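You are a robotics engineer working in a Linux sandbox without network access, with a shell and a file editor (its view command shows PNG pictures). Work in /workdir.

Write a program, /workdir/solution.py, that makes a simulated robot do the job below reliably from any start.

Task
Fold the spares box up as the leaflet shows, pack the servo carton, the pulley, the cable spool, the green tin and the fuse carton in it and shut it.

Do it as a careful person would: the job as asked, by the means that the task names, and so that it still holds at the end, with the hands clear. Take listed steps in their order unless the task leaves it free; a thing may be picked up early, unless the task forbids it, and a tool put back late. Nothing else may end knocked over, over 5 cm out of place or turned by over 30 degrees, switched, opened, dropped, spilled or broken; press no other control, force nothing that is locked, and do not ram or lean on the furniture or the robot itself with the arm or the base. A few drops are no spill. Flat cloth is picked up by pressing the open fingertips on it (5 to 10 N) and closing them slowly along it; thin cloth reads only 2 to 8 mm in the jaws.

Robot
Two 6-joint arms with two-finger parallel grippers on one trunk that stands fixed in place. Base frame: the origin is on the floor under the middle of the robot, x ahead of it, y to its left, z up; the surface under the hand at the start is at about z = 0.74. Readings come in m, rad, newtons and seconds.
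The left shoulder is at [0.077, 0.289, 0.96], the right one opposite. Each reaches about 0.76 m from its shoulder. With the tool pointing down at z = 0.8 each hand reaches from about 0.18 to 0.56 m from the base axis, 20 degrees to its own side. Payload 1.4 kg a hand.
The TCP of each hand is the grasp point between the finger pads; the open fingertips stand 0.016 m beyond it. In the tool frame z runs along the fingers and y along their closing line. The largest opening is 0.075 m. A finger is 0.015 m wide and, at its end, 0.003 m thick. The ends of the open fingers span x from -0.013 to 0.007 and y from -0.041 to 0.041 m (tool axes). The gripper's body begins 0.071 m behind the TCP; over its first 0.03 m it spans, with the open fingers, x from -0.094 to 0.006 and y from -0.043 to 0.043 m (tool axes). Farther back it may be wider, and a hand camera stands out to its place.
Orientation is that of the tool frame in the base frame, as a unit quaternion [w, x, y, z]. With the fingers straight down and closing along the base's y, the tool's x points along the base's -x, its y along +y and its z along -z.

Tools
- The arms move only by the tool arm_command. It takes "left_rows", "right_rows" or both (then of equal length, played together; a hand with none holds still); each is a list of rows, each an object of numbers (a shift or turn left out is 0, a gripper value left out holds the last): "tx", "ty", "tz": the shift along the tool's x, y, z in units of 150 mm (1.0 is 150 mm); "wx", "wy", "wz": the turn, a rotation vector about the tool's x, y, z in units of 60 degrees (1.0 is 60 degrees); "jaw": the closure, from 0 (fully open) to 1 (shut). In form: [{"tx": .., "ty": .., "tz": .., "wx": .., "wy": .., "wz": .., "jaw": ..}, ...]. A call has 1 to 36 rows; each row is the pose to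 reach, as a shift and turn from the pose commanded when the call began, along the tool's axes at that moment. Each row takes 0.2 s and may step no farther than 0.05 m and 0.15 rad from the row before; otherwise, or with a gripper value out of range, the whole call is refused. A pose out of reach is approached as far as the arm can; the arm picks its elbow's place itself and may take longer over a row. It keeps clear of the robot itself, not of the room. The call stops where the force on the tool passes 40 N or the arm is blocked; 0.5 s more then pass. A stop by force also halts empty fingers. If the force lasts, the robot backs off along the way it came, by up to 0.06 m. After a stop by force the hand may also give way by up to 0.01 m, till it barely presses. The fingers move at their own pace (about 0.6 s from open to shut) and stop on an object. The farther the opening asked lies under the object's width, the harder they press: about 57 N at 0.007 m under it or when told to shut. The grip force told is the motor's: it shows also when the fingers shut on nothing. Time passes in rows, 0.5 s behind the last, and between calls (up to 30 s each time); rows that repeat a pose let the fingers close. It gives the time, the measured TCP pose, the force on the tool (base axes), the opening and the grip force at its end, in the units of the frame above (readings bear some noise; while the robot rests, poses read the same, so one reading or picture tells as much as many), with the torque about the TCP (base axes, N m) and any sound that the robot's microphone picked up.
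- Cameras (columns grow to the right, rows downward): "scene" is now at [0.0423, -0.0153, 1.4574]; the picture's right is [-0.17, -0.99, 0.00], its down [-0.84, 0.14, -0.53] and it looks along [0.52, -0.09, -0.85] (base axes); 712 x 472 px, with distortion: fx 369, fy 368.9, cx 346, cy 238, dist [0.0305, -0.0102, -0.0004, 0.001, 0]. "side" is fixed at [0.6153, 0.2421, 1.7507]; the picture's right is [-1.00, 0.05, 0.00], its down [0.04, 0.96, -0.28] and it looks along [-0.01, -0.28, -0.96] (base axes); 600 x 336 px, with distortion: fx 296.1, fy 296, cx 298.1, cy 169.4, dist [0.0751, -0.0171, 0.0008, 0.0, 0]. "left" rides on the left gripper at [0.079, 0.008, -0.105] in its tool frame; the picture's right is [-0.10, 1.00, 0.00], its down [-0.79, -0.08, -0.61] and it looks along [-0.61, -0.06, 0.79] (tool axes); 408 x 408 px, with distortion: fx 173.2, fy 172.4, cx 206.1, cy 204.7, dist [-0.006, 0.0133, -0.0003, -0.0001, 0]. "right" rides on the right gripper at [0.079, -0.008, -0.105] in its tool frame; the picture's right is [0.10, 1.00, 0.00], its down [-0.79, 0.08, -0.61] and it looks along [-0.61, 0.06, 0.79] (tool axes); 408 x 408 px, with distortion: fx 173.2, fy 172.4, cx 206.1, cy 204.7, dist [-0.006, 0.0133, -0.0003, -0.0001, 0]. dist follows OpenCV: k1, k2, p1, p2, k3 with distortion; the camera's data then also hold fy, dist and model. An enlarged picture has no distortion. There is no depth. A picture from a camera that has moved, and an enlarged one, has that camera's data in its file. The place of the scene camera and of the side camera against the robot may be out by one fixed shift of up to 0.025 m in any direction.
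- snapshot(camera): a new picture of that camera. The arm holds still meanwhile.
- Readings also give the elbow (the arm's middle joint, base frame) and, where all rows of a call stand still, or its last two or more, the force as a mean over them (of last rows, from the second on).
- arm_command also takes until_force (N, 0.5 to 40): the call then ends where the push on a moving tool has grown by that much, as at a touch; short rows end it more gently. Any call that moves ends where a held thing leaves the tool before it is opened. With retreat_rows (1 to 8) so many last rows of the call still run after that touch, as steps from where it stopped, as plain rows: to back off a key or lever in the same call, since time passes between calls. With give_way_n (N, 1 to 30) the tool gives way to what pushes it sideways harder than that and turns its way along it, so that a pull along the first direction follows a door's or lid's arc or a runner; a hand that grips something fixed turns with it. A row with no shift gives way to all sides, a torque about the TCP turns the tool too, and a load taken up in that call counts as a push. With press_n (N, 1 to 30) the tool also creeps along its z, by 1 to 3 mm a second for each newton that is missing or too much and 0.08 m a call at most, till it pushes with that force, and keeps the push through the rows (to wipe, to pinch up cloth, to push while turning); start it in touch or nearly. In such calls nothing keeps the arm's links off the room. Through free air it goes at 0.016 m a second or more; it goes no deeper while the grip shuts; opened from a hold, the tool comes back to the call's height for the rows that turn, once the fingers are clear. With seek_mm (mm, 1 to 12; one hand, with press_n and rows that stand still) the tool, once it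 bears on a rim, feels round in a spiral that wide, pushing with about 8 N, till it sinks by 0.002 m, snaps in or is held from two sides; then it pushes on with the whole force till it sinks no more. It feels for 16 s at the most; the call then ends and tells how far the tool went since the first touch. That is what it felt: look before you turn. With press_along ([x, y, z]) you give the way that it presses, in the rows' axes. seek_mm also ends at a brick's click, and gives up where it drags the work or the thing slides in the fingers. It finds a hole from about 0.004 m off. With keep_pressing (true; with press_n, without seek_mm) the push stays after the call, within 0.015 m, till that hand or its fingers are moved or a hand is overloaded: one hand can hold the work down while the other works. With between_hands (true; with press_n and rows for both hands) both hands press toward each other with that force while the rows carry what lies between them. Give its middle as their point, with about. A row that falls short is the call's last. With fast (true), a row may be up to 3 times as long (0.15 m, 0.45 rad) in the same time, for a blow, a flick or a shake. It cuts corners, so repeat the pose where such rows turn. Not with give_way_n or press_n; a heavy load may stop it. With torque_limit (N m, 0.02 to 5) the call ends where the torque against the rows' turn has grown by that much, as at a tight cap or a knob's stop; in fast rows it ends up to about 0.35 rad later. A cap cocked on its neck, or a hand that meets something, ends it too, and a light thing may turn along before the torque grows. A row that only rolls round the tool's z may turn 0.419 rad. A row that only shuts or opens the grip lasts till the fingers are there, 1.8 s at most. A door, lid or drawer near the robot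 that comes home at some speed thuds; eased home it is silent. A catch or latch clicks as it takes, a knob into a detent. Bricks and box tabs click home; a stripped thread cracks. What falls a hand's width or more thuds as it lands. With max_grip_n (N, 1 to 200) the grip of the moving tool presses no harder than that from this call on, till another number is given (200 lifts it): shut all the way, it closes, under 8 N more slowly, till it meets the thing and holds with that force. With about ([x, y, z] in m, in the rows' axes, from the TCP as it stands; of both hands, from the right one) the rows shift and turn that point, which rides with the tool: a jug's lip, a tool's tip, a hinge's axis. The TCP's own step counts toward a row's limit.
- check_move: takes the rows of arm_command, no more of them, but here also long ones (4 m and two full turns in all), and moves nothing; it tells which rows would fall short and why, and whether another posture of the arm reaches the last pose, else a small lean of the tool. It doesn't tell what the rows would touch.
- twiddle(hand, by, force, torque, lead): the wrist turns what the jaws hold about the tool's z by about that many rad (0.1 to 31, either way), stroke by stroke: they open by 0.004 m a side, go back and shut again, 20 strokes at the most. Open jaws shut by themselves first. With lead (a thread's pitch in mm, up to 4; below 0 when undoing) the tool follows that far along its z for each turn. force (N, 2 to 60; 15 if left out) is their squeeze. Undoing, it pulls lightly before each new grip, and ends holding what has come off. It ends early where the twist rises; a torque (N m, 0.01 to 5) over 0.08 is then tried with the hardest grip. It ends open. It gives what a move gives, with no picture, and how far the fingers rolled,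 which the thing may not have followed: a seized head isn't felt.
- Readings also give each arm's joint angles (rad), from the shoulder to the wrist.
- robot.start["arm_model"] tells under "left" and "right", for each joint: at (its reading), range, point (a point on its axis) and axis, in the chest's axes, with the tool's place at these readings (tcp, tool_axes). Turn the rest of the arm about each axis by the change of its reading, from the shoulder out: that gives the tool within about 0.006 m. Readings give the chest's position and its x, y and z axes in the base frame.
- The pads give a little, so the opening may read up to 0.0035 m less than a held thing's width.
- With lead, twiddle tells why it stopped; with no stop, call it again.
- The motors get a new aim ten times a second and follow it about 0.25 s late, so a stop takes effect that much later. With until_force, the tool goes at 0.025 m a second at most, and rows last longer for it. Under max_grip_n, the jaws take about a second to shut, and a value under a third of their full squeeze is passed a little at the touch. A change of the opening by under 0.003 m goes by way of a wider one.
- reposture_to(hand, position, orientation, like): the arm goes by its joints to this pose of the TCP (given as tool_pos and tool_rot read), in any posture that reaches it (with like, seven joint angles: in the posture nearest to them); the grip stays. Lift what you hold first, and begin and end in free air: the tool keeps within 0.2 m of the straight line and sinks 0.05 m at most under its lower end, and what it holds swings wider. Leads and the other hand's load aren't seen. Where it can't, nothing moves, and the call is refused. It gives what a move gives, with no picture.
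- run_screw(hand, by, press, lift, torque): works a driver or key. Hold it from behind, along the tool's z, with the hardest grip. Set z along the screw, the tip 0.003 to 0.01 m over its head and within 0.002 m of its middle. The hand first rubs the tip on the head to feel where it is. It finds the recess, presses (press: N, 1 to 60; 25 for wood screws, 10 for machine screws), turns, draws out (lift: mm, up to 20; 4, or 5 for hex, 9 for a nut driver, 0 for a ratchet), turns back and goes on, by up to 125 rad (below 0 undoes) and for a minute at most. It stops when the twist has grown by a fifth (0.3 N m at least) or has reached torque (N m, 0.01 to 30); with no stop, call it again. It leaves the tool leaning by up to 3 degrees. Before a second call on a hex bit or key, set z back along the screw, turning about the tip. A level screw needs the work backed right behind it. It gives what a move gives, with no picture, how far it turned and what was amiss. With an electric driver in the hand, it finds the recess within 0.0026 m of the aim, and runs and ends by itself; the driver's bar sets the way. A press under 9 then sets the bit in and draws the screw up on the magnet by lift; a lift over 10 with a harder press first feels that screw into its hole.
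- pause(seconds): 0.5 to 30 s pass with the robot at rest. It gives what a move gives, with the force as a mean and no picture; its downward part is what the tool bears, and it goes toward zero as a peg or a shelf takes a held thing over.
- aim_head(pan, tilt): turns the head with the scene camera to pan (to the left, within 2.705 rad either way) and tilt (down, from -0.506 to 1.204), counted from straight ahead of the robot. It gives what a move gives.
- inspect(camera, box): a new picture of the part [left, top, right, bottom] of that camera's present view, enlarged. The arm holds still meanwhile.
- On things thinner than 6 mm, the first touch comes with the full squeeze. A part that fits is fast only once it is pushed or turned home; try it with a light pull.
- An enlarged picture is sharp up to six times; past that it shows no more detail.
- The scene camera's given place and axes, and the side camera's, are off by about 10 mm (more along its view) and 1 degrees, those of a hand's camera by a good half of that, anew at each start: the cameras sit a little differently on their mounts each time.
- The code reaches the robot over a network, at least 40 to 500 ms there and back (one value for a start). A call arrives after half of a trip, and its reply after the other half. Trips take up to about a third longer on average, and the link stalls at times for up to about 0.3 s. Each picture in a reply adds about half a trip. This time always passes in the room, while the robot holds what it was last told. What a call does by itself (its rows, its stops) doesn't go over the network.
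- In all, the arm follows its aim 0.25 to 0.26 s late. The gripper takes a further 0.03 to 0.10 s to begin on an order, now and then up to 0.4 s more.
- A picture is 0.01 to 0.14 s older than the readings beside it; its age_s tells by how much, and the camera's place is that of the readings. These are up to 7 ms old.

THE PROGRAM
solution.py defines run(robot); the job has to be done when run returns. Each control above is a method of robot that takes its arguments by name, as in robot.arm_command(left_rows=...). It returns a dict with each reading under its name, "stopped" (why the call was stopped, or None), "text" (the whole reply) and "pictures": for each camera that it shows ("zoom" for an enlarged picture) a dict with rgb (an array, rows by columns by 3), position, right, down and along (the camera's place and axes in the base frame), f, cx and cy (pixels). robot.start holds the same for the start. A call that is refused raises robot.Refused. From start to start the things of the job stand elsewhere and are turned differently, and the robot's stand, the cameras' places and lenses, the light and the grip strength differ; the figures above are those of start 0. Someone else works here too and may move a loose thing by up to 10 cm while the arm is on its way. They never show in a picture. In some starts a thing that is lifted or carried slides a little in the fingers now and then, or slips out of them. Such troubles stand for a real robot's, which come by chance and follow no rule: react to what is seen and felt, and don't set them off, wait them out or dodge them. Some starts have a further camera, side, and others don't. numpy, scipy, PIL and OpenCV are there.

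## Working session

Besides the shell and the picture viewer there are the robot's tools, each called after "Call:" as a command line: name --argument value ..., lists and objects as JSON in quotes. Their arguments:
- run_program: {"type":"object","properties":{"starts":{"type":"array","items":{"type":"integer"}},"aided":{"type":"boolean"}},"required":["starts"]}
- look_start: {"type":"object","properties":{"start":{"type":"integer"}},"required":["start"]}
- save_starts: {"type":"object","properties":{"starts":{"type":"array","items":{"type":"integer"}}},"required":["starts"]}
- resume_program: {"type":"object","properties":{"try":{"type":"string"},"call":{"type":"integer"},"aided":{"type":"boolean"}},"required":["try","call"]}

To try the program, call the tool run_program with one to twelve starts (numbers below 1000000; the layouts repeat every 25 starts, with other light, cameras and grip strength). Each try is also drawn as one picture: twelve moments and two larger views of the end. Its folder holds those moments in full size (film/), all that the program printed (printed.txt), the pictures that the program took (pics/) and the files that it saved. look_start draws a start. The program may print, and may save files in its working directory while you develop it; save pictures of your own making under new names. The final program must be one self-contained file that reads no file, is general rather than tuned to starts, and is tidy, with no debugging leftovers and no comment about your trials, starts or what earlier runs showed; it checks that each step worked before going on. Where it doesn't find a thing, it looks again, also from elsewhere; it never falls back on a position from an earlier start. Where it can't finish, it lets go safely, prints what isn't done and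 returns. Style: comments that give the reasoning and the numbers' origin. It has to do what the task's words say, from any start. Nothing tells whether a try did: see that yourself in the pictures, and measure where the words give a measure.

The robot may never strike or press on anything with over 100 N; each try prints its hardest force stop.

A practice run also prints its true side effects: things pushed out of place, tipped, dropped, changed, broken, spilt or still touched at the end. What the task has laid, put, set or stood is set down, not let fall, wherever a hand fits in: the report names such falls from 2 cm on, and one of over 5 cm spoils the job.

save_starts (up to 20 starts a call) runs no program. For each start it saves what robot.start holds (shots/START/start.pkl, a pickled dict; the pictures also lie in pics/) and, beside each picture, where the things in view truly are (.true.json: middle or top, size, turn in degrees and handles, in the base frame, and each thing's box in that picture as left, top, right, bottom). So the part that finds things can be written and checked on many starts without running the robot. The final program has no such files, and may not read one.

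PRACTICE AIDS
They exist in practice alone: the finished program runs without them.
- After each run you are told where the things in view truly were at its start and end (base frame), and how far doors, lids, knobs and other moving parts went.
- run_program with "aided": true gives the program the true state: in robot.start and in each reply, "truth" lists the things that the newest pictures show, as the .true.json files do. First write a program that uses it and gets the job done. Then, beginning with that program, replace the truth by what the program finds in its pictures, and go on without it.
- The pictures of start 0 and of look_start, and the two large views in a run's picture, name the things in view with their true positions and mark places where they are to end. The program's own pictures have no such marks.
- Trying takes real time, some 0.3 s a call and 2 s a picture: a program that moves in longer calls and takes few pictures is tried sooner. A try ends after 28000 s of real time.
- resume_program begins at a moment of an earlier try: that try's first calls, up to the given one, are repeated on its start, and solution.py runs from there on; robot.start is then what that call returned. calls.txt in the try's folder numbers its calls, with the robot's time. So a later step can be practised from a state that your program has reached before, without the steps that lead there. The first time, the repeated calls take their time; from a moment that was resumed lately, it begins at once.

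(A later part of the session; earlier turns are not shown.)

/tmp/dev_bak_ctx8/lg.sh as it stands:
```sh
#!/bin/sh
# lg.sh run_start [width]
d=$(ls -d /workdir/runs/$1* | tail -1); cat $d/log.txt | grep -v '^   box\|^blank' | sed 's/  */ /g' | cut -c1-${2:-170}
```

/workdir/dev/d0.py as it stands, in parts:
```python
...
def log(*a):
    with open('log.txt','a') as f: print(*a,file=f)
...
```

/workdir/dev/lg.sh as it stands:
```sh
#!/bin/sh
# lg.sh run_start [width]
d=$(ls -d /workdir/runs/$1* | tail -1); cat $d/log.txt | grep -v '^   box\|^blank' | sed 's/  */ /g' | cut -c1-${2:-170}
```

```bash
cd /workdir/dev; ./lg.sh 059_start12 150 | awk '/VARIANT/{p=1} p' | grep -v 'fit \|spy\|saved\|gripped\|lifted\| at [a-z]' | cut -c1-150 | head -150
```

```text
== VARIANT 0
 rest 0 
299 stroke 65 at(-1 257 10) lag(1 5 4) w53.2 F(1 3 20) lf=6 
 rest 4 
305 stroke 65 at(-2 261 11) lag(2 1 3) w59.1 F(-0 6 18) lf=42 
 rest 11 lf=16 box (341 -145 784 -160 33)
311 stroke 56 at(-2 254 14) lag(2 1 5) w45.7 F(-1 4 19) lf=68 bw=32 box (338 -140 783 -160 33) 
 rest 31 lf=34
317 stroke 35 at(-1 247 13) lag(1 -5 0) w37.7 F(-0 3 19) lf=104 
319 held at(-1 244 11) lag(1 -4 3) w29.6 F(-1 3 17) lf=117 
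 rest 67 lf=68
325 over 170 at(-1 251 5) lag(1 -12 0) w18.5 F(-0 1 18) lf=104 
 rest 67 lf=68 box (337 -136 782 -160 32)
331 over 170 at(-0 251 5) lag(0 -12 0) w18.2 F(0 1 18) lf=105 
 rest 67 lf=68 box (336 -133 781 -160 31)
337 over 170 at(-1 251 4) lag(1 -12 1) w17.9 F(-0 2 18) lf=104 
 rest 67 lf=68 box (336 -129 781 -160 31)
343 over 170 at(-1 251 5) lag(1 -12 0) w18.1 F(0 1 18) lf=105 lbe=89 rbe=91 
 rest 67 lf=69 box (335 -126 781 -160 31)
349 over 170 at(-2 251 4) lag(2 -12 1) w18.1 F(-0 1 18) lf=105 box (334 -124 781 -160 31) 
 rest 67 lf=69 box (334 -122 781 -160 31)
355 over 170 at(-1 251 5) lag(1 -13 0) w17.9 F(-1 1 19) lf=105 bw=30 box (333 -120 780 -160 30) 
 rest 68 lf=69 box (332 -118 781 -160 31)
361 over 170 at(-0 252 4) lag(0 -13 1) w17.9 F(-0 1 19) lf=106 
 rest 68 lf=69 box (331 -114 781 -159 31)
367 over 170 at(-1 251 5) lag(1 -12 0) w18.2 F(0 1 18) lf=106 
 rest 68 lf=69 box (330 -111 780 -159 31)
373 over 170 at(-0 251 4) lag(0 -12 1) w18.1 F(0 0 18) lf=105 
 rest 68 lf=69 box (329 -107 780 -159 31)
379 over 170 at(-1 251 5) lag(1 -12 0) w18.1 F(0 1 18) lf=105 
FAILED the flap would not fold lf=69 box (328 -104 780 -159 30)
== flap right 17 cost 4.0 None t 1220
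 rest 67 
393 over 170 at(2 253 6) lag(-2 -14 0) w18.5 F(-0 1 18) lf=107 
 rest 68 lf=69 box (327 -102 780 -159 31)
399 over 170 at(3 252 5) lag(-3 -13 0) w17.7 F(-1 1 17) lf=106 
 rest 68 lf=70 box (326 -98 781 -159 31)
405 over 170 at(2 252 6) lag(-2 -13 0) w18.1 F(-1 1 18) lf=106 
 rest 68 lf=70 box (324 -94 781 -159 31)
411 over 170 at(3 253 6) lag(-3 -14 0) w17.5 F(-1 1 17) lf=106 
 rest 68 lf=70 box (322 -89 781 -159 31)
417 over 170 at(3 253 6) lag(-3 -14 0) w17.9 F(-1 1 18) lf=106 
 rest 68 lf=70 box (321 -86 781 -159 31)
423 over 170 at(2 252 6) lag(-2 -13 0) w18.2 F(-1 1 17) lf=106 
 rest 69 lf=70 box (320 -84 781 -159 31)
429 over 170 at(2 253 6) lag(-2 -14 0) w18.2 F(-1 1 17) lf=107 
 rest 68 lf=70 box (316 -78 781 -159 31)
435 over 170 at(3 253 6) lag(-3 -14 0) w17.9 F(-1 1 17) lf=107 
 rest 69 lf=70 box (314 -73 781 -159 31)
441 over 170 at(3 252 6) lag(-3 -13 0) w17.8 F(-1 1 18) lf=106 
 rest 70 lf=70 box (313 -69 781 -159 31)
447 over 170 at(2 252 6) lag(-2 -13 0) w17.7 F(-1 1 17) lf=106 
 rest 69 lf=70 box (309 -59 781 -159 31)
453 over 170 at(2 252 6) lag(-2 -14 0) w17.6 F(-1 1 18) lf=106 
 rest 70 lf=71 box (305 -52 781 -159 31)
459 over 170 at(2 253 6) lag(-2 -14 0) w18.5 F(-1 1 17) lf=107 
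 rest 70 lf=71 box (303 -49 781 -159 31)
place (520 -100 140) (22 20 22 17) evals 13 cost 805
467 holds at(-111 48 46) lag(-0 -1 -3) w2.4 F(-1 0 1) 
468 slid 13/13 at(-205 241 45) lag(2 3 -2) w2.4 F(-0 0 2) bw=32 box (514 -90 782 142 32) 
== left wing right 22 cost 0.0 None t 1557
 rest 1 
476 stroke 65 at(-100 206 8) lag(-6 -1 6) w57.3 F(-4 -1 19) llw=7 box (515 -92 782 143 32) 
 rest 6 
482 stroke 58 at(-97 206 13) lag(-3 -1 6) w53.5 F(-5 0 19) llw=65 
 rest 28 llw=29 box (515 -90 782 142 32)
488 stroke 41 at(-93 204 12) lag(5 1 2) w39.4 F(-4 -1 15) llw=94 
490 held at(-89 205 10) lag(5 -0 4) w27.6 F(-4 -1 15) llw=113 
 rest 65 llw=66
496 over 165 at(-91 205 5) lag(10 0 2) w19.8 F(-1 0 17) llw=114 
 rest 68 llw=68 box (514 -87 781 142 31)
502 over 165 at(-89 204 5) lag(8 1 1) w19.6 F(-1 -0 17) llw=119 
 rest 68 llw=70 box (514 -85 781 141 31)
508 over 165 at(-90 206 5) lag(10 -1 1) w19.5 F(-1 -0 17) llw=126 bw=30 
 rest 73 llw=74 box (513 -83 780 141 31)
514 over 165 at(-88 206 4) lag(7 -1 2) w18.5 F(0 -0 18) llw=147 box (515 -84 780 141 30) 
 rest 99 llw=88 box (514 -82 780 141 30)
== right wing right 21 cost 2.0 None t 1705
 rest 3 
521 stopped at(113 191 4) lag(0 0 0) w66.5 F(0 0 0) stopped in row 12 (right hand): the force on the tool passed its limit
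 rest 4 
526 stopped at(112 190 5) lag(0 0 0) w66.9 F(-0 0 0) box (513 -80 780 141 30) stopped in row 12 (right hand): the force on the tool passed its limit
 rest 2 
532 stroke 65 at(106 187 12) lag(0 3 2) w61.9 F(6 1 21) rlw=36 box (511 -79 780 141 31) 
 rest 14 rlw=12
538 stroke 55 at(98 188 16) lag(-1 2 3) w48.4 F(4 -2 18) rlw=64 
 rest 31 rlw=32 box (514 -78 780 142 30)
544 stroke 34 at(93 189 14) lag(-8 1 -1) w40.2 F(1 -2 19) rlw=96 box (512 -77 780 142 30) 
546 held at(90 189 11) lag(-7 1 3) w29.1 F(2 -1 18) rlw=110 box (514 -77 780 142 30) 
 rest 63 rlw=64
552 over 165 at(84 187 5) lag(-3 3 1) w19.0 F(0 0 20) rlw=155 
 rest 93 rlw=93
== floor right 17 cost 1.7 None t 1796
562 tipped 0 at(108 20 35) lag(3 10 -13) w1.9 F(1 3 4) box (529 -63 750 142 2) 
564 left at(113 58 84) lag(1 -4 8) w29.9 F(-1 -0 -0) box (529 -63 748 142 5) 
 tray (455 210 33)
place (400 -60 160) (23 22 16 24 18 21) evals 10 cost 257
pull (0 0 0) (23 22 16 24 18)
575 holds at(110 0 24) lag(1 -0 -2) w2.2 F(0 1 1) 
576 slid 8/8 at(208 105 25) lag(4 4 -3) w2.2 F(-0 -1 0) box (406 -52 749 161 5) 
== cable spool left 17 cost 1.5 None t 1875
593 down at(63 -29 6) lag(1 -2 -3) w40.9 F(1 -0 3) 
595 packed cable spool(64 -29 15 93 0) at(65 -31 58) lag(-1 0 6) w51.3 F(-1 1 -1) 
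== fuse carton left 19 cost 1.9 None t 1910
612 down at(-70 -31 10) lag(1 -1 -4) w45.2 F(-0 0 2) 
614 packed fuse carton(-64 -25 14 -45 0) at(-67 -32 59) lag(-2 0 7) w56.4 F(0 -1 0) 
== green tin left 21 cost 3.2 None t 1944
628 down at(-4 -28 10) lag(1 -1 -5) w37.5 F(0 -0 1) 
630 packed green tin(-1 -26 15 -168 0) at(-2 -29 63) lag(-1 -1 4) w48.9 F(-0 -0 -1) 
== pulley left 22 cost 1.9 None t 1980
643 down at(-39 36 8) lag(1 -1 -3) w47.0 F(1 -1 -0) 
645 packed pulley(-44 33 15 123 0) at(-38 35 60) lag(-0 -0 7) w58.0 F(-0 0 -0) 
== servo carton left 24 cost 0.7 None t 2013
660 down at(-63 -250 33) lag(1 -0 -27) w0.4 F(-1 -1 10) 
FAILED the servo carton could not be set down in the box 
 tray (460 210 33)
== servo carton left 23 cost 0.7 None t 2063
686 down at(38 33 7) lag(-1 0 -2) w41.7 F(-1 -0 3) 
688 packed servo carton(39 29 16 -106 0) at(39 32 59) lag(-2 0 7) w51.5 F(-1 -0 -2) 
== lid right 22 cost 1.5 (np.float64(1.6), 0) t 2103
shut (-45, -60, array([-10.6, -10.6, 0. ]), array([0., 0., 0.])) {'right back ear': 84, 'left back ear': 82, 'floor': 0, 'back': 29, 'flap': 70, 'left
691 holds at(59 -70 52) lag(1 1 -3) w0.0 F(2 -1 14) 
695 shut 30 at(-38 246 78) lag(-1 0 1) w0.1 F(0 1 0) 
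696 shut 45 at(-38 214 117) lag(-0 2 2) w0.1 F(0 0 0) 
697 shut 60 at(-39 173 148) lag(-0 5 1) w0.1 F(1 0 -0) l=4 
698 shut 75 at(-40 126 171) lag(1 7 -2) w0.1 F(1 1 -0) l=6 
699 shut 90 at(-41 79 176) lag(-1 6 -1) w0.1 F(0 1 -1) 
700 shut 103 at(-43 50 173) lag(-1 4 -3) w0.1 F(-0 2 -0) l=13 
704 shut 115 at(-44 30 160) lag(-1 0 -0) w0.1 F(1 1 1) l=24 
707 shut 128 at(-45 8 142) lag(0 1 -1) w0.1 F(3 3 0) l=37 
710 shut 140 at(-45 -7 125) lag(1 3 -4) w0.1 F(1 2 1) l=48 
715 alone at(-46 -7 125) lag(1 3 -3) w0.1 F(1 2 2) 
718 shut 152 at(-46 -15 102) lag(1 4 -3) w0.1 F(2 2 0) l=60 
721 shut 162 at(-47 -20 85) lag(2 6 -4) w0.1 F(-0 -0 2) l=70 
724 shut 170 at(-46 -22 69) lag(1 3 -2) w0.1 F(-1 -0 1) l=78 
727 shut 176 at(-46 -24 59) lag(1 -2 -4) w0.1 F(1 2 3) l=83 lf=53 
730 shut 180 at(-46 -25 56) lag(1 -6 -8) w0.1 F(0 4 4) lf=43 
733 press 5 at(-46 -24 55) lag(1 -6 -7) w0.1 F(1 3 7) l=85 lf=39 
736 press 10 at(-46 -24 52) lag(1 -7 -4) w0.1 F(-0 1 11) lf=29 
740 up 0 at(-46 -28 56) lag(1 -2 -8) w0.1 F(-2 -1 2) lf=34 
743 up 8 at(-46 -28 56) lag(1 -3 -0) w0.1 F(-0 1 0) 
746 up 20 at(-46 -28 64) lag(1 -3 4) w0.1 F(-1 1 -0) l=82 lf=41 
749 up 70 at(-45 -28 113) lag(0 -2 5) w0.1 F(-1 1 0) l=68 
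753 left at(-47 -30 200) lag(2 -1 -2) w0.1 F(1 1 -0) l=52 box (406 -50 741 163 0) 
756 left at(-47 -30 200) lag(2 -1 -2) w0.1 F(1 1 -0) 
FAILED the lid sprang open 
place (400 -140 0) (17) evals 24 cost 667
768 holds at(-113 -0 23) lag(1 0 -1) w2.4 F(-2 -1 1) bw=51 
770 slid 15/17 at(19 132 25) lag(10 5 -3) w2.4 F(-2 -0 3) box (451 -126 741 22 0) 
778 holds at(-111 -0 22) lag(-0 0 -0) w2.4 F(-0 0 1) 
```

```bash
cd /workdir/dev; ./lg.sh 059_start12 130 | awk '/^778/{p=1} p' | grep -v 'fit \|spy\|saved' | head -40; echo; ./lg.sh 059_start0 140 | awk '/VARIANT/{p=1} p' | grep 'over\|^==\|FAILED\|shut\|alone\|press\| up \|left at\|drawn\|tipped\|fit.*0\.[0-5]' | head -80
```

```text
778 holds at(-111 -0 22) lag(-0 0 -0) w2.4 F(-0 0 1) 
779 slid 2/2 at(-145 50 23) lag(-7 3 -1) w2.4 F(2 -1 1) box (408 -132 741 2 0) 
== lid left 17 cost 3.5 (np.float64(2.2), 0) t 2296
shut (-45, -150, array([-10.6, 10.6, 0. ]), array([-14.1, -14.1, 0. ])) {'right back ear': 82, 'left back ear': 95, 'floor': 0, 'b
785 holds at(62 -71 52) lag(-2 2 -1) w0.1 F(-0 -1 12) rbe=89 
789 shut 30 at(-49 248 79) lag(1 -1 -1) w0.1 F(-1 -0 -0) 
790 shut 45 at(-46 213 116) lag(-1 5 2) w0.1 F(0 1 0) 
791 shut 60 at(-45 169 149) lag(-1 9 -1) w0.1 F(-1 -1 -1) 
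792 shut 75 at(-44 122 172) lag(-1 10 -5) w0.1 F(-1 1 -1) 
793 shut 90 at(-45 72 179) lag(1 11 -5) w0.1 F(-1 0 -1) 
794 shut 103 at(-44 43 174) lag(1 10 -5) w0.1 F(-1 1 -0) l=57 
797 shut 115 at(-43 20 165) lag(0 10 -5) w0.1 F(3 -3 2) l=63 
800 shut 128 at(-44 12 163) lag(1 -5 -22) w0.1 F(-0 3 4) lf=52 
803 shut 140 at(-45 6 159) lag(1 -10 -38) w0.1 F(-1 7 11) lf=57 rlw=89 
808 alone at(-44 -15 151) lag(0 11 -30) w0.1 F(-1 2 5) l=57 llw=84 lbe=133 
811 shut 152 at(-36 -31 149) lag(-7 22 -50) w0.1 F(-1 2 9) box (415 -146 741 4 0) 
814 shut 162 at(-32 -41 147) lag(-11 31 -66) w0.1 F(-2 2 13) llw=86 lbe=135 box (419 -154 741 5 0) 
817 shut 170 at(-44 -25 77) lag(1 11 -10) w0.1 F(-2 1 2) l=80 llw=90 lf=55 lbe=90 box (416 -132 741 0 0) 
820 shut 176 at(-46 -25 60) lag(3 1 -4) w0.1 F(-1 1 3) l=86 lf=44 
823 shut 180 at(-45 -31 57) lag(2 -1 -9) w0.1 F(-1 2 4) lf=35 box (418 -134 741 1 0) 
826 press 5 at(-45 -31 56) lag(2 -2 -8) w0.1 F(-0 1 6) lf=33 
829 press 10 at(-45 -30 53) lag(2 -3 -4) w0.1 F(-1 1 11) lf=20 
833 up 0 at(-44 -32 57) lag(2 -0 -9) w0.1 F(-1 2 2) lf=30 
836 up 8 at(-43 -34 62) lag(-0 2 -6) w0.1 F(-1 1 1) l=84 lf=34 
839 up 20 at(-44 -32 66) lag(1 -0 2) w0.1 F(3 -3 -2) 
842 up 70 at(-44 -31 112) lag(1 -1 7) w0.1 F(0 1 -0) 
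846 left at(-43 -32 203) lag(-0 0 -4) w0.1 F(-0 0 -0) 
849 left at(-43 -32 203) lag(-0 0 -4) w0.1 F(-0 0 0) 
FAILED the lid sprang open 
== lid left 15 cost 3.5 (np.float64(2.2), 0) t 2398
shut (-45, -150, array([-10.6, 10.6, 0. ]), array([-14.1, -14.1, 0. ])) {'right back ear': 82, 'left back ear': 95, 'floor': 0, 'b
857 holds at(-58 -68 58) lag(-2 -1 -8) w0.0 F(-1 -2 16) l=87 
FAILED the box does not look as it should 
place (440 -140 -20) (14) evals 24 cost 78
FAILED the box is not where it was llw=73 l=45 bw=40 box (393 -125 741 8 0)
CRASH Traceback (most recent call last):
 File "solution.py", line 2775, in run
 try: f(robot)
 File "solution.py", line 2809, in run
 try: j.work()

== VARIANT 1
316 over 150 at(-85 207 8) lag(3 -2 0) w22.6 F(-1 0 20) llw=137 
== flap right 19 cost 0.0 None t 1020
 fit right 548 0.9 dz0.5 f33(1) lw84(1) f2(2)
 fit right 553 0.89 dz0.1 f33(1) lw87(1) f12(1)
 fit right 528 0.92 dz-0.1 f33(1) lw84(2) f29(1)
 fit right 523 0.89 dz-0.2 f33(1) lw81(1) f65(0)
344 over 150 at(3 245 7) lag(-3 -5 1) w21.1 F(-1 2 17) lf=129 
 fit right 476 0.89 dz0.2 f32(1) lw80(2) f75(0)
350 over 150 at(4 244 7) lag(-4 -4 2) w21.0 F(0 1 18) lf=128 
 fit right 488 0.9 dz-0.0 f32(1) lw80(2) f76(0)
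356 over 150 at(3 244 7) lag(-3 -4 2) w21.1 F(-0 1 17) lf=133 bw=31 box (324 -321 781 -22 31) 
 fit right 474 0.9 dz0.4 f32(1) lw79(2) f78(0)
== right wing right 15 cost 0.0 None t 1152
 fit right 515 0.97 dz-0.1 lw81(1) f78(1) rw2(2)
 fit right 432 0.92 dz-0.5 lw78(3) f78(1) rw30(1)
 fit right 420 0.91 dz0.0 lw81(1) f77(1) rw60(0)
384 over 150 at(84 206 6) lag(-3 -1 2) w21.8 F(-0 0 18) rlw=136 
 fit right 405 0.96 dz0.2 lw82(1) f77(1) rw80(0)
== floor right 21 cost 0.1 None t 1237
 fit right 196 0.8 dz-0.1 f33(1)
395 tipped 0 at(111 -1 31) lag(0 1 -9) w2.1 F(-2 -0 6) box (313 -334 746 -20 4) 
 fit right 430 0.9 dz0.1 rw82(2) f2(2) b39(4)
397 left at(110 -5 86) lag(2 1 6) w30.2 F(-1 1 0) box (313 -334 741 -20 0) 
== draw left 9 (-182 105 0)
420 drawn at(-113 -373 7) lag(3 -1 -2) w5.4 F(-2 -0 3) 
== cable spool left 20 cost 0.7 None t 1369
== servo carton left 20 cost 4.5 None t 1427
 fit left 69 0.31 dz0.1
FAILED the box does not look as it should 
== servo carton left 20 cost 4.5 None t 1499
 fit left 60 0.29 dz-0.0
FAILED the box does not look as it should 
== servo carton left 17 cost 6.1 None t 1579
 fit left 14 0.1 dz1.4 b30(3)
FAILED the box does not look as it should 
== servo carton left 18 cost 4.5 None t 1680
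 fit left 69 0.32 dz0.4
FAILED the box does not look as it should 
FAILED packing given up
== lid right 21 cost 1.5 (np.float64(2.8), 0) t 1740
shut (-45, 0, array([-10.6, 10.6, 0. ]), array([0., 0., 0.])) {'right back ear': 88, 'left back ear': 88, 'floor': 0, 'back': 30, 'left wing
 fit right 392 0.91 dz0.3 b30(0) lw77(1) f80(1)
564 shut 30 at(-34 245 76) lag(1 1 0) w0.0 F(0 0 1) 
565 shut 45 at(-32 215 112) lag(-2 1 4) w0.0 F(1 1 1) 
566 shut 60 at(-32 175 144) lag(-4 2 3) w0.0 F(0 1 -0) l=4 
567 shut 75 at(-35 127 165) lag(-4 5 2) w0.0 F(-2 1 1) l=6 
568 shut 90 at(-38 78 172) lag(-4 5 2) w0.0 F(1 2 -0) 
569 shut 103 at(-41 49 168) lag(-2 3 2) w0.0 F(1 3 -0) l=13 
573 shut 115 at(-42 26 159) lag(-3 1 1) w0.0 F(1 1 2) l=25 
576 shut 128 at(-44 7 139) lag(-1 -1 3) w0.0 F(-0 2 1) l=38 lbe=90 
579 shut 140 at(-43 1 130) lag(-2 -7 -8) w0.0 F(1 4 6) l=43 llw=79 
583 alone at(-43 1 129) lag(-2 -7 -8) w0.0 F(-1 3 6) bw=91 
585 shut 152 at(-46 -4 100) lag(0 -8 -1) w0.0 F(0 2 2) llw=76 l=39 lbe=92 box (304 -12 741 170 0) 
587 shut 162 at(-43 -8 78) lag(-2 -7 2) w0.0 F(2 3 1) l=35 box (304 6 741 174 0) 
589 shut 170 at(-42 -8 67) lag(-3 -12 -0) w0.0 F(0 1 2) l=32 box (303 13 741 175 0) 
591 shut 176 at(-44 -13 56) lag(-1 -13 -1) w0.0 F(1 2 2) lbe=90 l=27 box (301 23 741 178 0) 
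593 shut 180 at(-44 -15 49) lag(-1 -15 -1) w0.0 F(1 2 4) box (300 27 741 178 0) 
595 press 5 at(-44 -15 48) lag(-1 -15 -0) w0.0 F(1 3 7) 
597 press 10 at(-44 -15 47) lag(-1 -16 1) w0.0 F(-1 1 14) 
600 up 0 at(-43 -17 49) lag(-2 -13 -1) w0.0 F(1 3 1) box (299 30 741 178 0) 
602 up 8 at(-45 -21 52) lag(0 -10 4) w0.0 F(1 2 -0) bw=88 box (300 32 742 -180 1) 
604 up 20 at(-44 -21 59) lag(-1 -10 9) w0.0 F(-0 -0 0) 
606 up 70 at(-46 -25 110) lag(1 -6 8) w0.0 F(-1 0 -0) bw=73 box (300 36 751 -177 13) 
610 left at(-47 -28 193) lag(2 -3 4) w0.0 F(1 1 -0) box (290 233 84 -34 65) 
613 left at(-47 -28 193) lag(2 -2 4) w0.0 F(1 1 -0) 
FAILED the lid sprang open 
FAILED the box cannot be found 
FAILED the box cannot be found 
FAILED the box cannot be found 
```

```bash
cd /workdir/dev; cat mm.py; ls ../runs/059_start12/pics | grep -v json | awk -F_ '$1>=700 && $1<=760' | tr '\n' ' '
```

```text
# mm.py run cols width n1 n2 ... (picture numbers or a-b) -> dev/a.png
import sys,glob,os
from PIL import Image,ImageDraw
d=sorted(glob.glob('/workdir/runs/*'))[-1] if sys.argv[1]=='last' else glob.glob(f'/workdir/runs/{sys.argv[1]}*')[0]
cols,w=int(sys.argv[2]),int(sys.argv[3]);F=sorted(glob.glob(d+'/pics/*.png'),key=lambda f:int(os.path.basename(f).split('_')[0]))
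sel=[]
for a in sys.argv[4:]:
    if a[0]=='-': sel+=F[int(a):];continue
    lo,hi=(a.split('-')+[a])[:2] if '-' in a else (a,a)
    sel+=[f for f in F if int(lo)<=int(os.path.basename(f).split('_')[0])<=int(hi)]
if os.path.exists('/workdir/dev/a.png'): os.remove('/workdir/dev/a.png')
ims=[Image.open(f).convert('RGB') for f in sel];h=max(int(i.size[1]*w/i.size[0]) for i in ims)
M=Image.new('RGB',(cols*w,h*((len(ims)+cols-1)//cols)))
for k,(f,i) in enumerate(zip(sel,ims)):
    i=i.resize((w,int(i.size[1]*w/i.size[0])),Image.LANCZOS);ImageDraw.Draw(i).text((3,3),os.path.basename(f)[:-4],fill=(255,255,0));M.paste(i,(k%cols*w,k//cols*h))
M.save('/workdir/dev/a.png');print(len(sel))
704_zoom.png 721_scene.png 723_left.png 724_left.png 727_left.png 728_zoom.png 730_zoom.png 740_left.png 747_left.png 750_right.png 759_scene.png 760_zoom.png 
```

```bash
cd /workdir/dev; ls ../runs/059_start12/pics | grep -v json | tail -32 | tr '\n' ' '; wc -l ../runs/059_start12/calls.txt; grep -c . ../runs/059_start12/log.txt; ls ../runs/059_start12/pics | wc -l; tail -3 ../runs/059_start12/calls.txt; grep '!!' ../runs/059_start12/log.txt | head -20; python3 mm.py 059_start12 4 400 -12
```

```text
872_zoom.png 874_zoom.png 875_zoom.png 877_zoom.png 878_zoom.png 880_zoom.png 881_zoom.png 883_zoom.png 884_zoom.png 886_zoom.png 887_zoom.png 890_zoom.png 891_zoom.png 893_zoom.png 894_zoom.png 896_zoom.png 897_zoom.png 899_zoom.png 900_zoom.png 903_zoom.png 904_zoom.png 906_zoom.png 907_zoom.png 909_scene.png 911_right.png 912_right.png 914_right.png 917_left.png 921_scene.png 923_right.png 924_right.png 926_right.png 868 ../runs/059_start12/calls.txt
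612
474
866 2435.1 s snapshot
867 2471.3 s arm_command
868 2471.4 s snapshot
   !! 274 heard: click, click
12
```

View /workdir/dev/a.png

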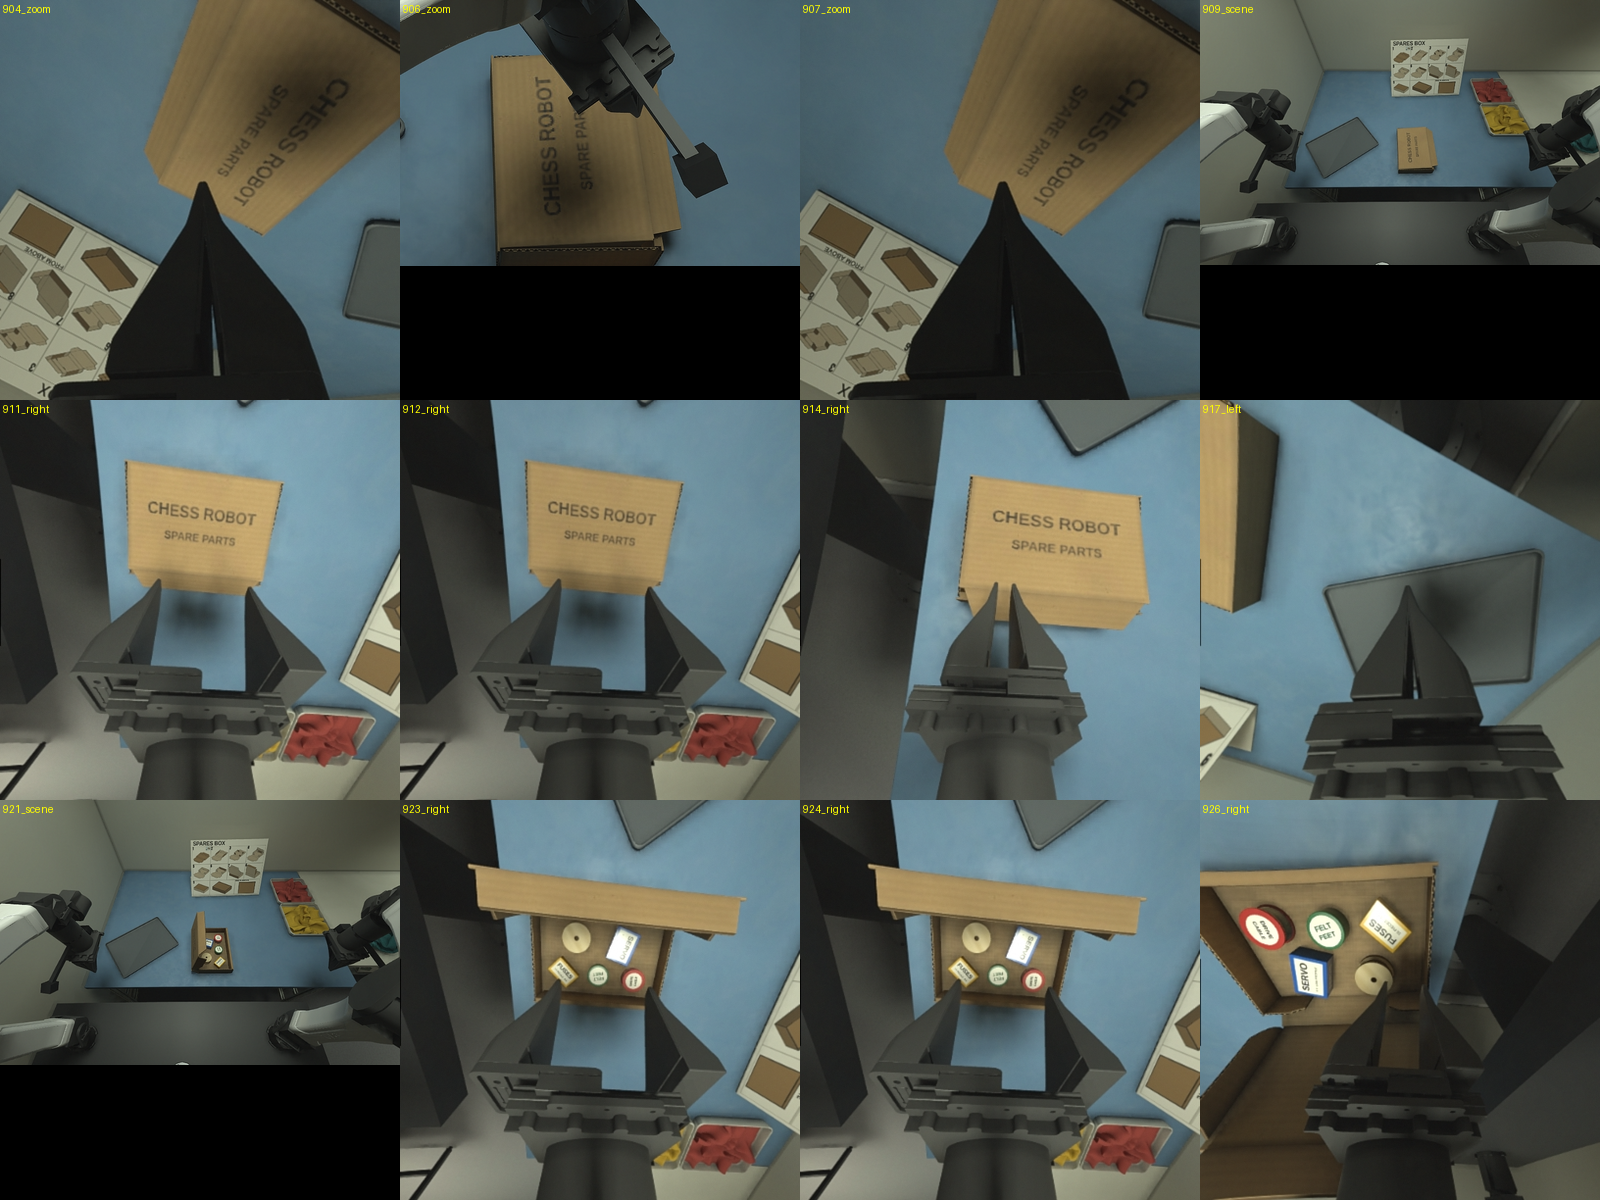

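```bash
cd /workdir/dev; python3 mm.py 059_start12 5 380 852-884; ./lg.sh 059_start12 200 | awk '/^779/{p=1} p' | grep 'fit \|shut (' | head; python3 - <<'E'
import re
for l in open('/workdir/runs/059_start12/log.txt'):
    if l.startswith('shut ('): print(l[60:])
E
```

```text
20
 fit right 488 0.82 dz-0.6 b53(1) l50(1)
shut (-45, -150, array([-10.6, 10.6, 0. ]), array([-14.1, -14.1, 0. ])) {'right back ear': 82, 'left back ear': 95, 'floor': 0, 'back': 52, 'flap': 47, 'left wing': 89, 'right wing': 96, 'lid': 50}
 fit right 596 0.81 dz-2.5 lbe100(3) b50(1) lw90(3) rw94(1) l54(2)
 fit left 304 0.97 dz0.3 b52(0) l50(1)
 fit right 563 0.96 dz1.2 b87(1) f33(1) l86(1)
 fit right 564 0.96 dz0.9 b87(1) f32(1) l86(1)
shut (-45, -150, array([-10.6, 10.6, 0. ]), array([-14.1, -14.1, 0. ])) {'right back ear': 82, 'left back ear': 95, 'floor': 0, 'back': 87, 'flap': 32, 'left wing': 89, 'right wing': 96, 'lid': 86}
 fit right 605 0.96 dz-0.8 b90(1) f28(1) l84(1)
 fit left 70 0.95 dz0.3 b86(4) l85(3)
 fit right 666 0.85 dz1.3 b50(1) f44(0) lw82(1) rw93(1) l50(1)
 0.])) {'right back ear': 84, 'left back ear': 82, 'floor': 0, 'back': 29, 'flap': 70, 'left wing': 84, 'right wing': 93}

 -14.1,   0. ])) {'right back ear': 82, 'left back ear': 95, 'floor': 0, 'back': 52, 'flap': 47, 'left wing': 89, 'right wing': 96, 'lid': 50}

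 -14.1,   0. ])) {'right back ear': 82, 'left back ear': 95, 'floor': 0, 'back': 87, 'flap': 32, 'left wing': 89, 'right wing': 96, 'lid': 86}
```

View /workdir/dev/a.png

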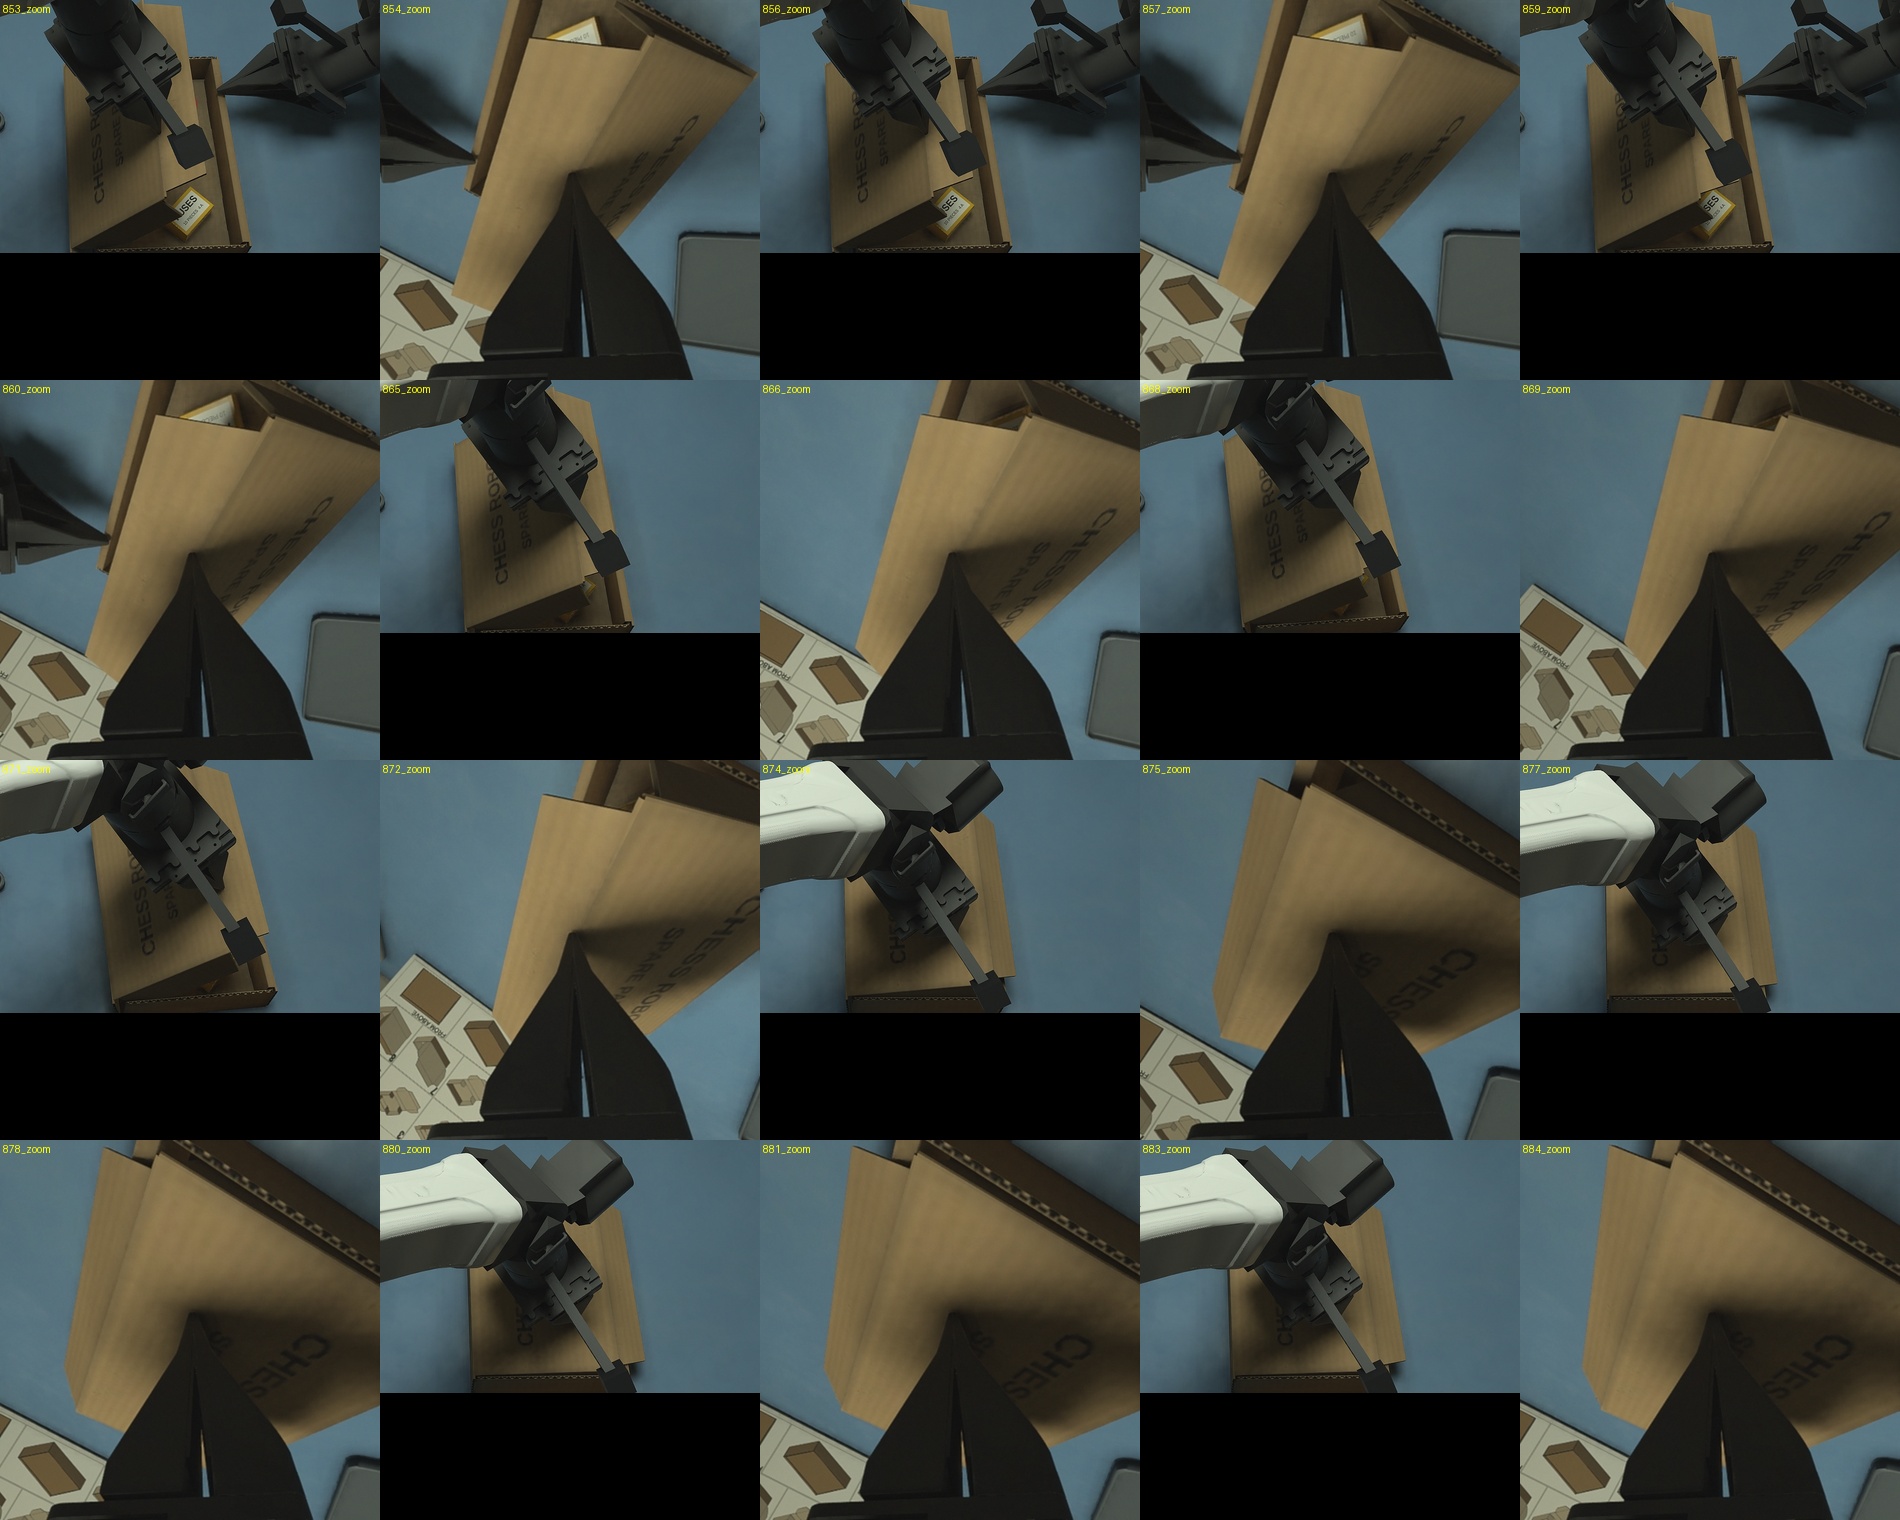

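```bash
cd /workdir/dev; for s in 12 0 9 16 3 11; do echo "#### $s"; ./lg.sh 059_start$s 150 | awk '/^== front/{n++} n==1' | awk '/^== back/{exit} {print}' | grep -v 'fit \|saved\|key [1-5] \|lift \|holds\|place\|slid' | head -24; done
```

```text
#### 12
== front left 16 cost 1.1 (2.2, 0) t 786
257 lifted at(-30 -162 92) lag(-2 1 4) w9.5 F(-0 1 -0) iw=1 wt=26 fw=42 lfe=80 rfe=81 
264 key 6 at(-36 -73 50) lag(1 0 -13) w56.1 F(-0 -2 16) wt=61 rs=80 ls=80 
265 key 7 at(-36 -68 49) lag(1 -1 -18) w45.8 F(0 -4 18) wt=65 
266 down at(-36 -61 51) lag(1 -2 -33) w31.6 F(-1 -5 18) wt=68 rs=83 ls=83 
267 closed at(-35 -62 63) lag(0 -11 -15) w8.9 F(0 -2 3) iw=7 wt=64 lfe=92 fw=84 rs=81 rfe=94 
269 down at(-36 -63 12) lag(1 -1 6) w31.5 F(-0 -0 5) iw=49 fw=91 wt=98 rs=91 ls=91 
270 closed at(-36 -71 14) lag(1 -2 1) w12.2 F(0 -3 -0) iw=105 lfe=90 wt=70 rs=88 ls=88 rfe=90 
271 pinched at(-35 -72 14) lag(0 -1 1) w8.8 F(-0 -2 0) wt=74 
272 up at(-33 -72 31) lag(-2 -1 2) w11.7 F(-1 -0 -1) 
273 squeezed at(-33 -73 31) lag(-2 0 2) w9.5 F(0 -0 -0) 
 !! 274 heard: click, click
274 RATCHET 8 0 clicks 2 at(-34 -73 26) lag(-1 0 -12) w9.5 F(0 -1 12) wt=80 iw=100 
281 left at(-33 -73 77) lag(-2 1 8) w30.4 F(0 1 -0) 
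#### 0
== front right 20 cost 0.0 (4.6, 0) t 758
232 lifted at(-1 -159 93) lag(2 1 3) w9.9 F(-1 1 -1) iw=1 wt=28 fw=37 rfe=75 
242 key 6 at(3 -68 45) lag(-3 -4 -7) w56.7 F(-0 4 9) wt=73 fw=91 rfe=112 ls=85 
243 key 7 at(3 -68 38) lag(-3 -1 -7) w45.8 F(-1 1 13) wt=91 fw=86 rfe=101 lfe=105 ls=92 
244 down at(2 -61 39) lag(-2 -3 -21) w35.4 F(-1 -3 23) wt=87 iw=21 
245 closed at(2 -70 39) lag(-2 -3 -2) w12.3 F(0 -0 1) wt=97 fw=89 iw=60 rfe=90 lfe=90 
247 down at(2 -61 15) lag(-2 -2 3) w32.1 F(-2 1 4) iw=56 wt=89 ls=89 
248 closed at(2 -70 17) lag(-2 -3 -2) w11.5 F(-1 -1 -1) iw=104 wt=70 
249 pinched at(2 -71 17) lag(-2 -2 -2) w10.5 F(-0 -0 -0) iw=108 
250 up at(2 -71 35) lag(-2 -1 -2) w12.4 F(-0 -1 0) 
251 squeezed at(2 -71 35) lag(-2 -1 -2) w9.5 F(-1 -0 -0) 
252 RATCHET 8 0 clicks 0 at(3 -72 22) lag(-3 -1 -8) w10.1 F(-0 -0 10) 
255 up at(1 -71 31) lag(-1 -1 2) w12.8 F(1 0 0) iw=101 
256 squeezed at(1 -72 31) lag(-1 -1 2) w11.1 F(-1 -0 -0) iw=103 
257 RATCHET 14 0 clicks 0 at(3 -72 22) lag(-3 -1 -8) w11.4 F(-1 0 17) 
260 up at(1 -71 27) lag(-1 -2 6) w12.6 F(0 0 -4) wt=73 iw=99 
261 squeezed at(1 -71 30) lag(-1 -1 3) w9.4 F(1 1 -5) wt=70 iw=109 bw=2 box (364 -208 744 -19 2) 
 !! 262 heard: click, click
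262 RATCHET 24 0 clicks 2 at(3 -74 19) lag(-3 2 -5) w9.1 F(-1 -0 24) iw=100 wt=80 box (364 -209 741 -19 0) 
269 left at(0 -73 83) lag(-0 1 2) w29.9 F(0 -0 -0) bw=0 
#### 9
== front right 18 cost 0.0 (5.5, 0) t 729
252 lifted at(-2 -159 96) lag(3 -1 0) w10.2 F(-1 -0 0) iw=1 wt=27 fw=37 lfe=79 
262 key 6 at(1 -74 37) lag(-1 2 1) w56.5 F(-0 1 6) wt=85 fw=88 rfe=92 ls=88 lfe=92 
263 key 7 at(1 -72 29) lag(-1 3 2) w45.9 F(-1 0 8) wt=98 iw=27 
264 down at(4 -63 16) lag(-4 -1 1) w32.4 F(0 0 5) iw=46 rfe=90 lfe=90 rs=90 
265 closed at(3 -68 16) lag(-3 -6 -1) w20.3 F(-0 -2 1) iw=67 wt=93 
266 pinched at(3 -68 16) lag(-3 -5 -1) w20.7 F(-0 0 1) 
271 left at(2 -71 84) lag(-2 -2 1) w29.8 F(-0 0 -1) iw=42 wt=54 fw=50 ls=82 rfe=83 lfe=80 
FAILED the inner wall did not stay down 
#### 16
== front right 16 cost 1.1 (1.9, 0) t 681
236 lifted at(33 -158 91) lag(2 -1 5) w9.6 F(1 -0 -0) iw=4 wt=27 fw=37 lfe=79 
243 key 6 at(35 -70 43) lag(0 -3 -6) w56.0 F(0 2 9) wt=72 fw=91 ls=86 rs=86 
244 key 7 at(35 -68 37) lag(0 -1 -6) w46.8 F(0 2 13) wt=87 fw=89 rfe=108 ls=91 rs=92 lfe=102 
245 down at(34 -59 39) lag(1 -4 -21) w34.8 F(-3 -2 16) iw=18 
246 closed at(35 -72 40) lag(0 0 0) w13.9 F(-5 0 -3) wt=71 iw=87 rfe=89 ls=88 rs=88 lfe=89 stopped in row 8 (right hand): the held thing left the tool
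248 down at(30 -71 5) lag(0 0 0) w34.3 F(2 -1 0) iw=80 wt=66 box (366 -22 742 17 0) stopped in row 5 (right hand): the held thing left the tool; the c
249 closed at(32 -76 10) lag(0 0 0) w10.4 F(-2 -1 -2) iw=108 wt=71 box (365 -15 744 18 2) stopped in row 5 (right hand): the held thing left the tool;
250 pinched at(32 -77 10) lag(0 0 -0) w8.6 F(-1 -0 -1) 
251 up at(35 -73 34) lag(-0 1 -1) w12.1 F(-0 1 -0) box (366 -13 742 19 0) 
252 squeezed at(36 -73 36) lag(-1 1 -3) w8.6 F(-1 -0 -0) box (367 -11 743 18 0) 
253 RATCHET 8 0 clicks 0 at(36 -73 31) lag(-1 1 -17) w8.6 F(1 -0 14) 
256 up at(36 -73 36) lag(-1 0 -3) w12.8 F(-0 -1 -0) wt=68 iw=100 
257 squeezed at(36 -73 37) lag(-1 0 -4) w8.9 F(-0 -0 -1) iw=109 
258 RATCHET 14 0 clicks 0 at(35 -73 30) lag(-0 1 -16) w9.0 F(0 0 20) wt=76 iw=104 
261 up at(36 -71 34) lag(-1 -1 -1) w12.1 F(0 -0 -1) box (366 -11 741 18 0) 
262 squeezed at(36 -71 35) lag(-1 -1 -2) w9.1 F(0 -0 0) box (366 -10 743 18 0) 
263 RATCHET 24 0 clicks 0 at(33 -73 28) lag(2 1 -14) w9.1 F(-1 -0 28) 
266 up at(37 -71 42) lag(-2 -1 -8) w12.1 F(-1 -1 0) box (364 -10 742 18 0) 
267 squeezed at(37 -71 42) lag(-2 -1 -8) w9.0 F(-0 -1 1) wt=74 iw=107 
268 RATCHET 12 -8 clicks 0 at(37 -70 39) lag(-2 -2 -25) w9.0 F(0 -0 21) 
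271 up at(40 -71 42) lag(-5 -2 -11) w13.3 F(4 0 2) wt=59 iw=93 
272 squeezed at(39 -70 42) lag(-4 -2 -11) w12.1 F(0 -0 1) iw=96 box (365 -8 742 19 0) 
273 RATCHET 14 15 clicks 0 at(39 -71 33) lag(-4 -1 -19) w12.0 F(-1 -0 20) wt=71 
#### 3
== front right 17 cost 0.0 (5.5, 0) t 771
239 lifted at(3 -158 97) lag(-2 -1 -1) w10.6 F(-1 2 -0) iw=1 wt=26 fw=38 lfe=80 rfe=76 
249 key 6 at(1 -71 38) lag(-1 -2 0) w56.5 F(-0 2 6) wt=89 fw=87 rfe=98 ls=90 lfe=100 
250 key 7 at(1 -69 36) lag(-1 0 -5) w46.9 F(-1 1 8) wt=93 iw=16 fw=84 rfe=92 lfe=95 
251 down at(2 -64 17) lag(-2 1 1) w30.6 F(-3 1 6) iw=47 fw=88 wt=98 rfe=90 lfe=90 rs=90 
252 closed at(2 -68 15) lag(-2 -5 0) w20.2 F(-1 -1 0) iw=68 wt=93 
253 pinched at(2 -68 15) lag(-2 -5 0) w20.1 F(1 -0 -0) 
258 left at(1 -71 83) lag(-1 -2 2) w29.4 F(0 -1 0) iw=45 wt=54 fw=51 ls=80 rfe=80 lfe=80 
FAILED the inner wall did not stay down 
#### 11
== front left 19 cost 1.9 (2.2, 0) t 756
262 lifted at(-62 -162 92) lag(0 1 4) w9.7 F(-0 0 0) iw=1 wt=26 fw=41 rfe=80 
269 down at(-63 -87 5) lag(-2 24 13) w31.6 F(-0 -3 6) 
270 closed at(-64 -74 14) lag(-1 1 1) w10.0 F(0 -1 -0) fw=12 ls=77 
271 pinched at(-64 -74 14) lag(-1 1 1) w2.8 F(0 -1 0) lfe=89 
276 left at(-64 -74 76) lag(-1 1 9) w29.8 F(-1 0 -0) lfe=84 
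FAILED the inner wall did not stay down 
```

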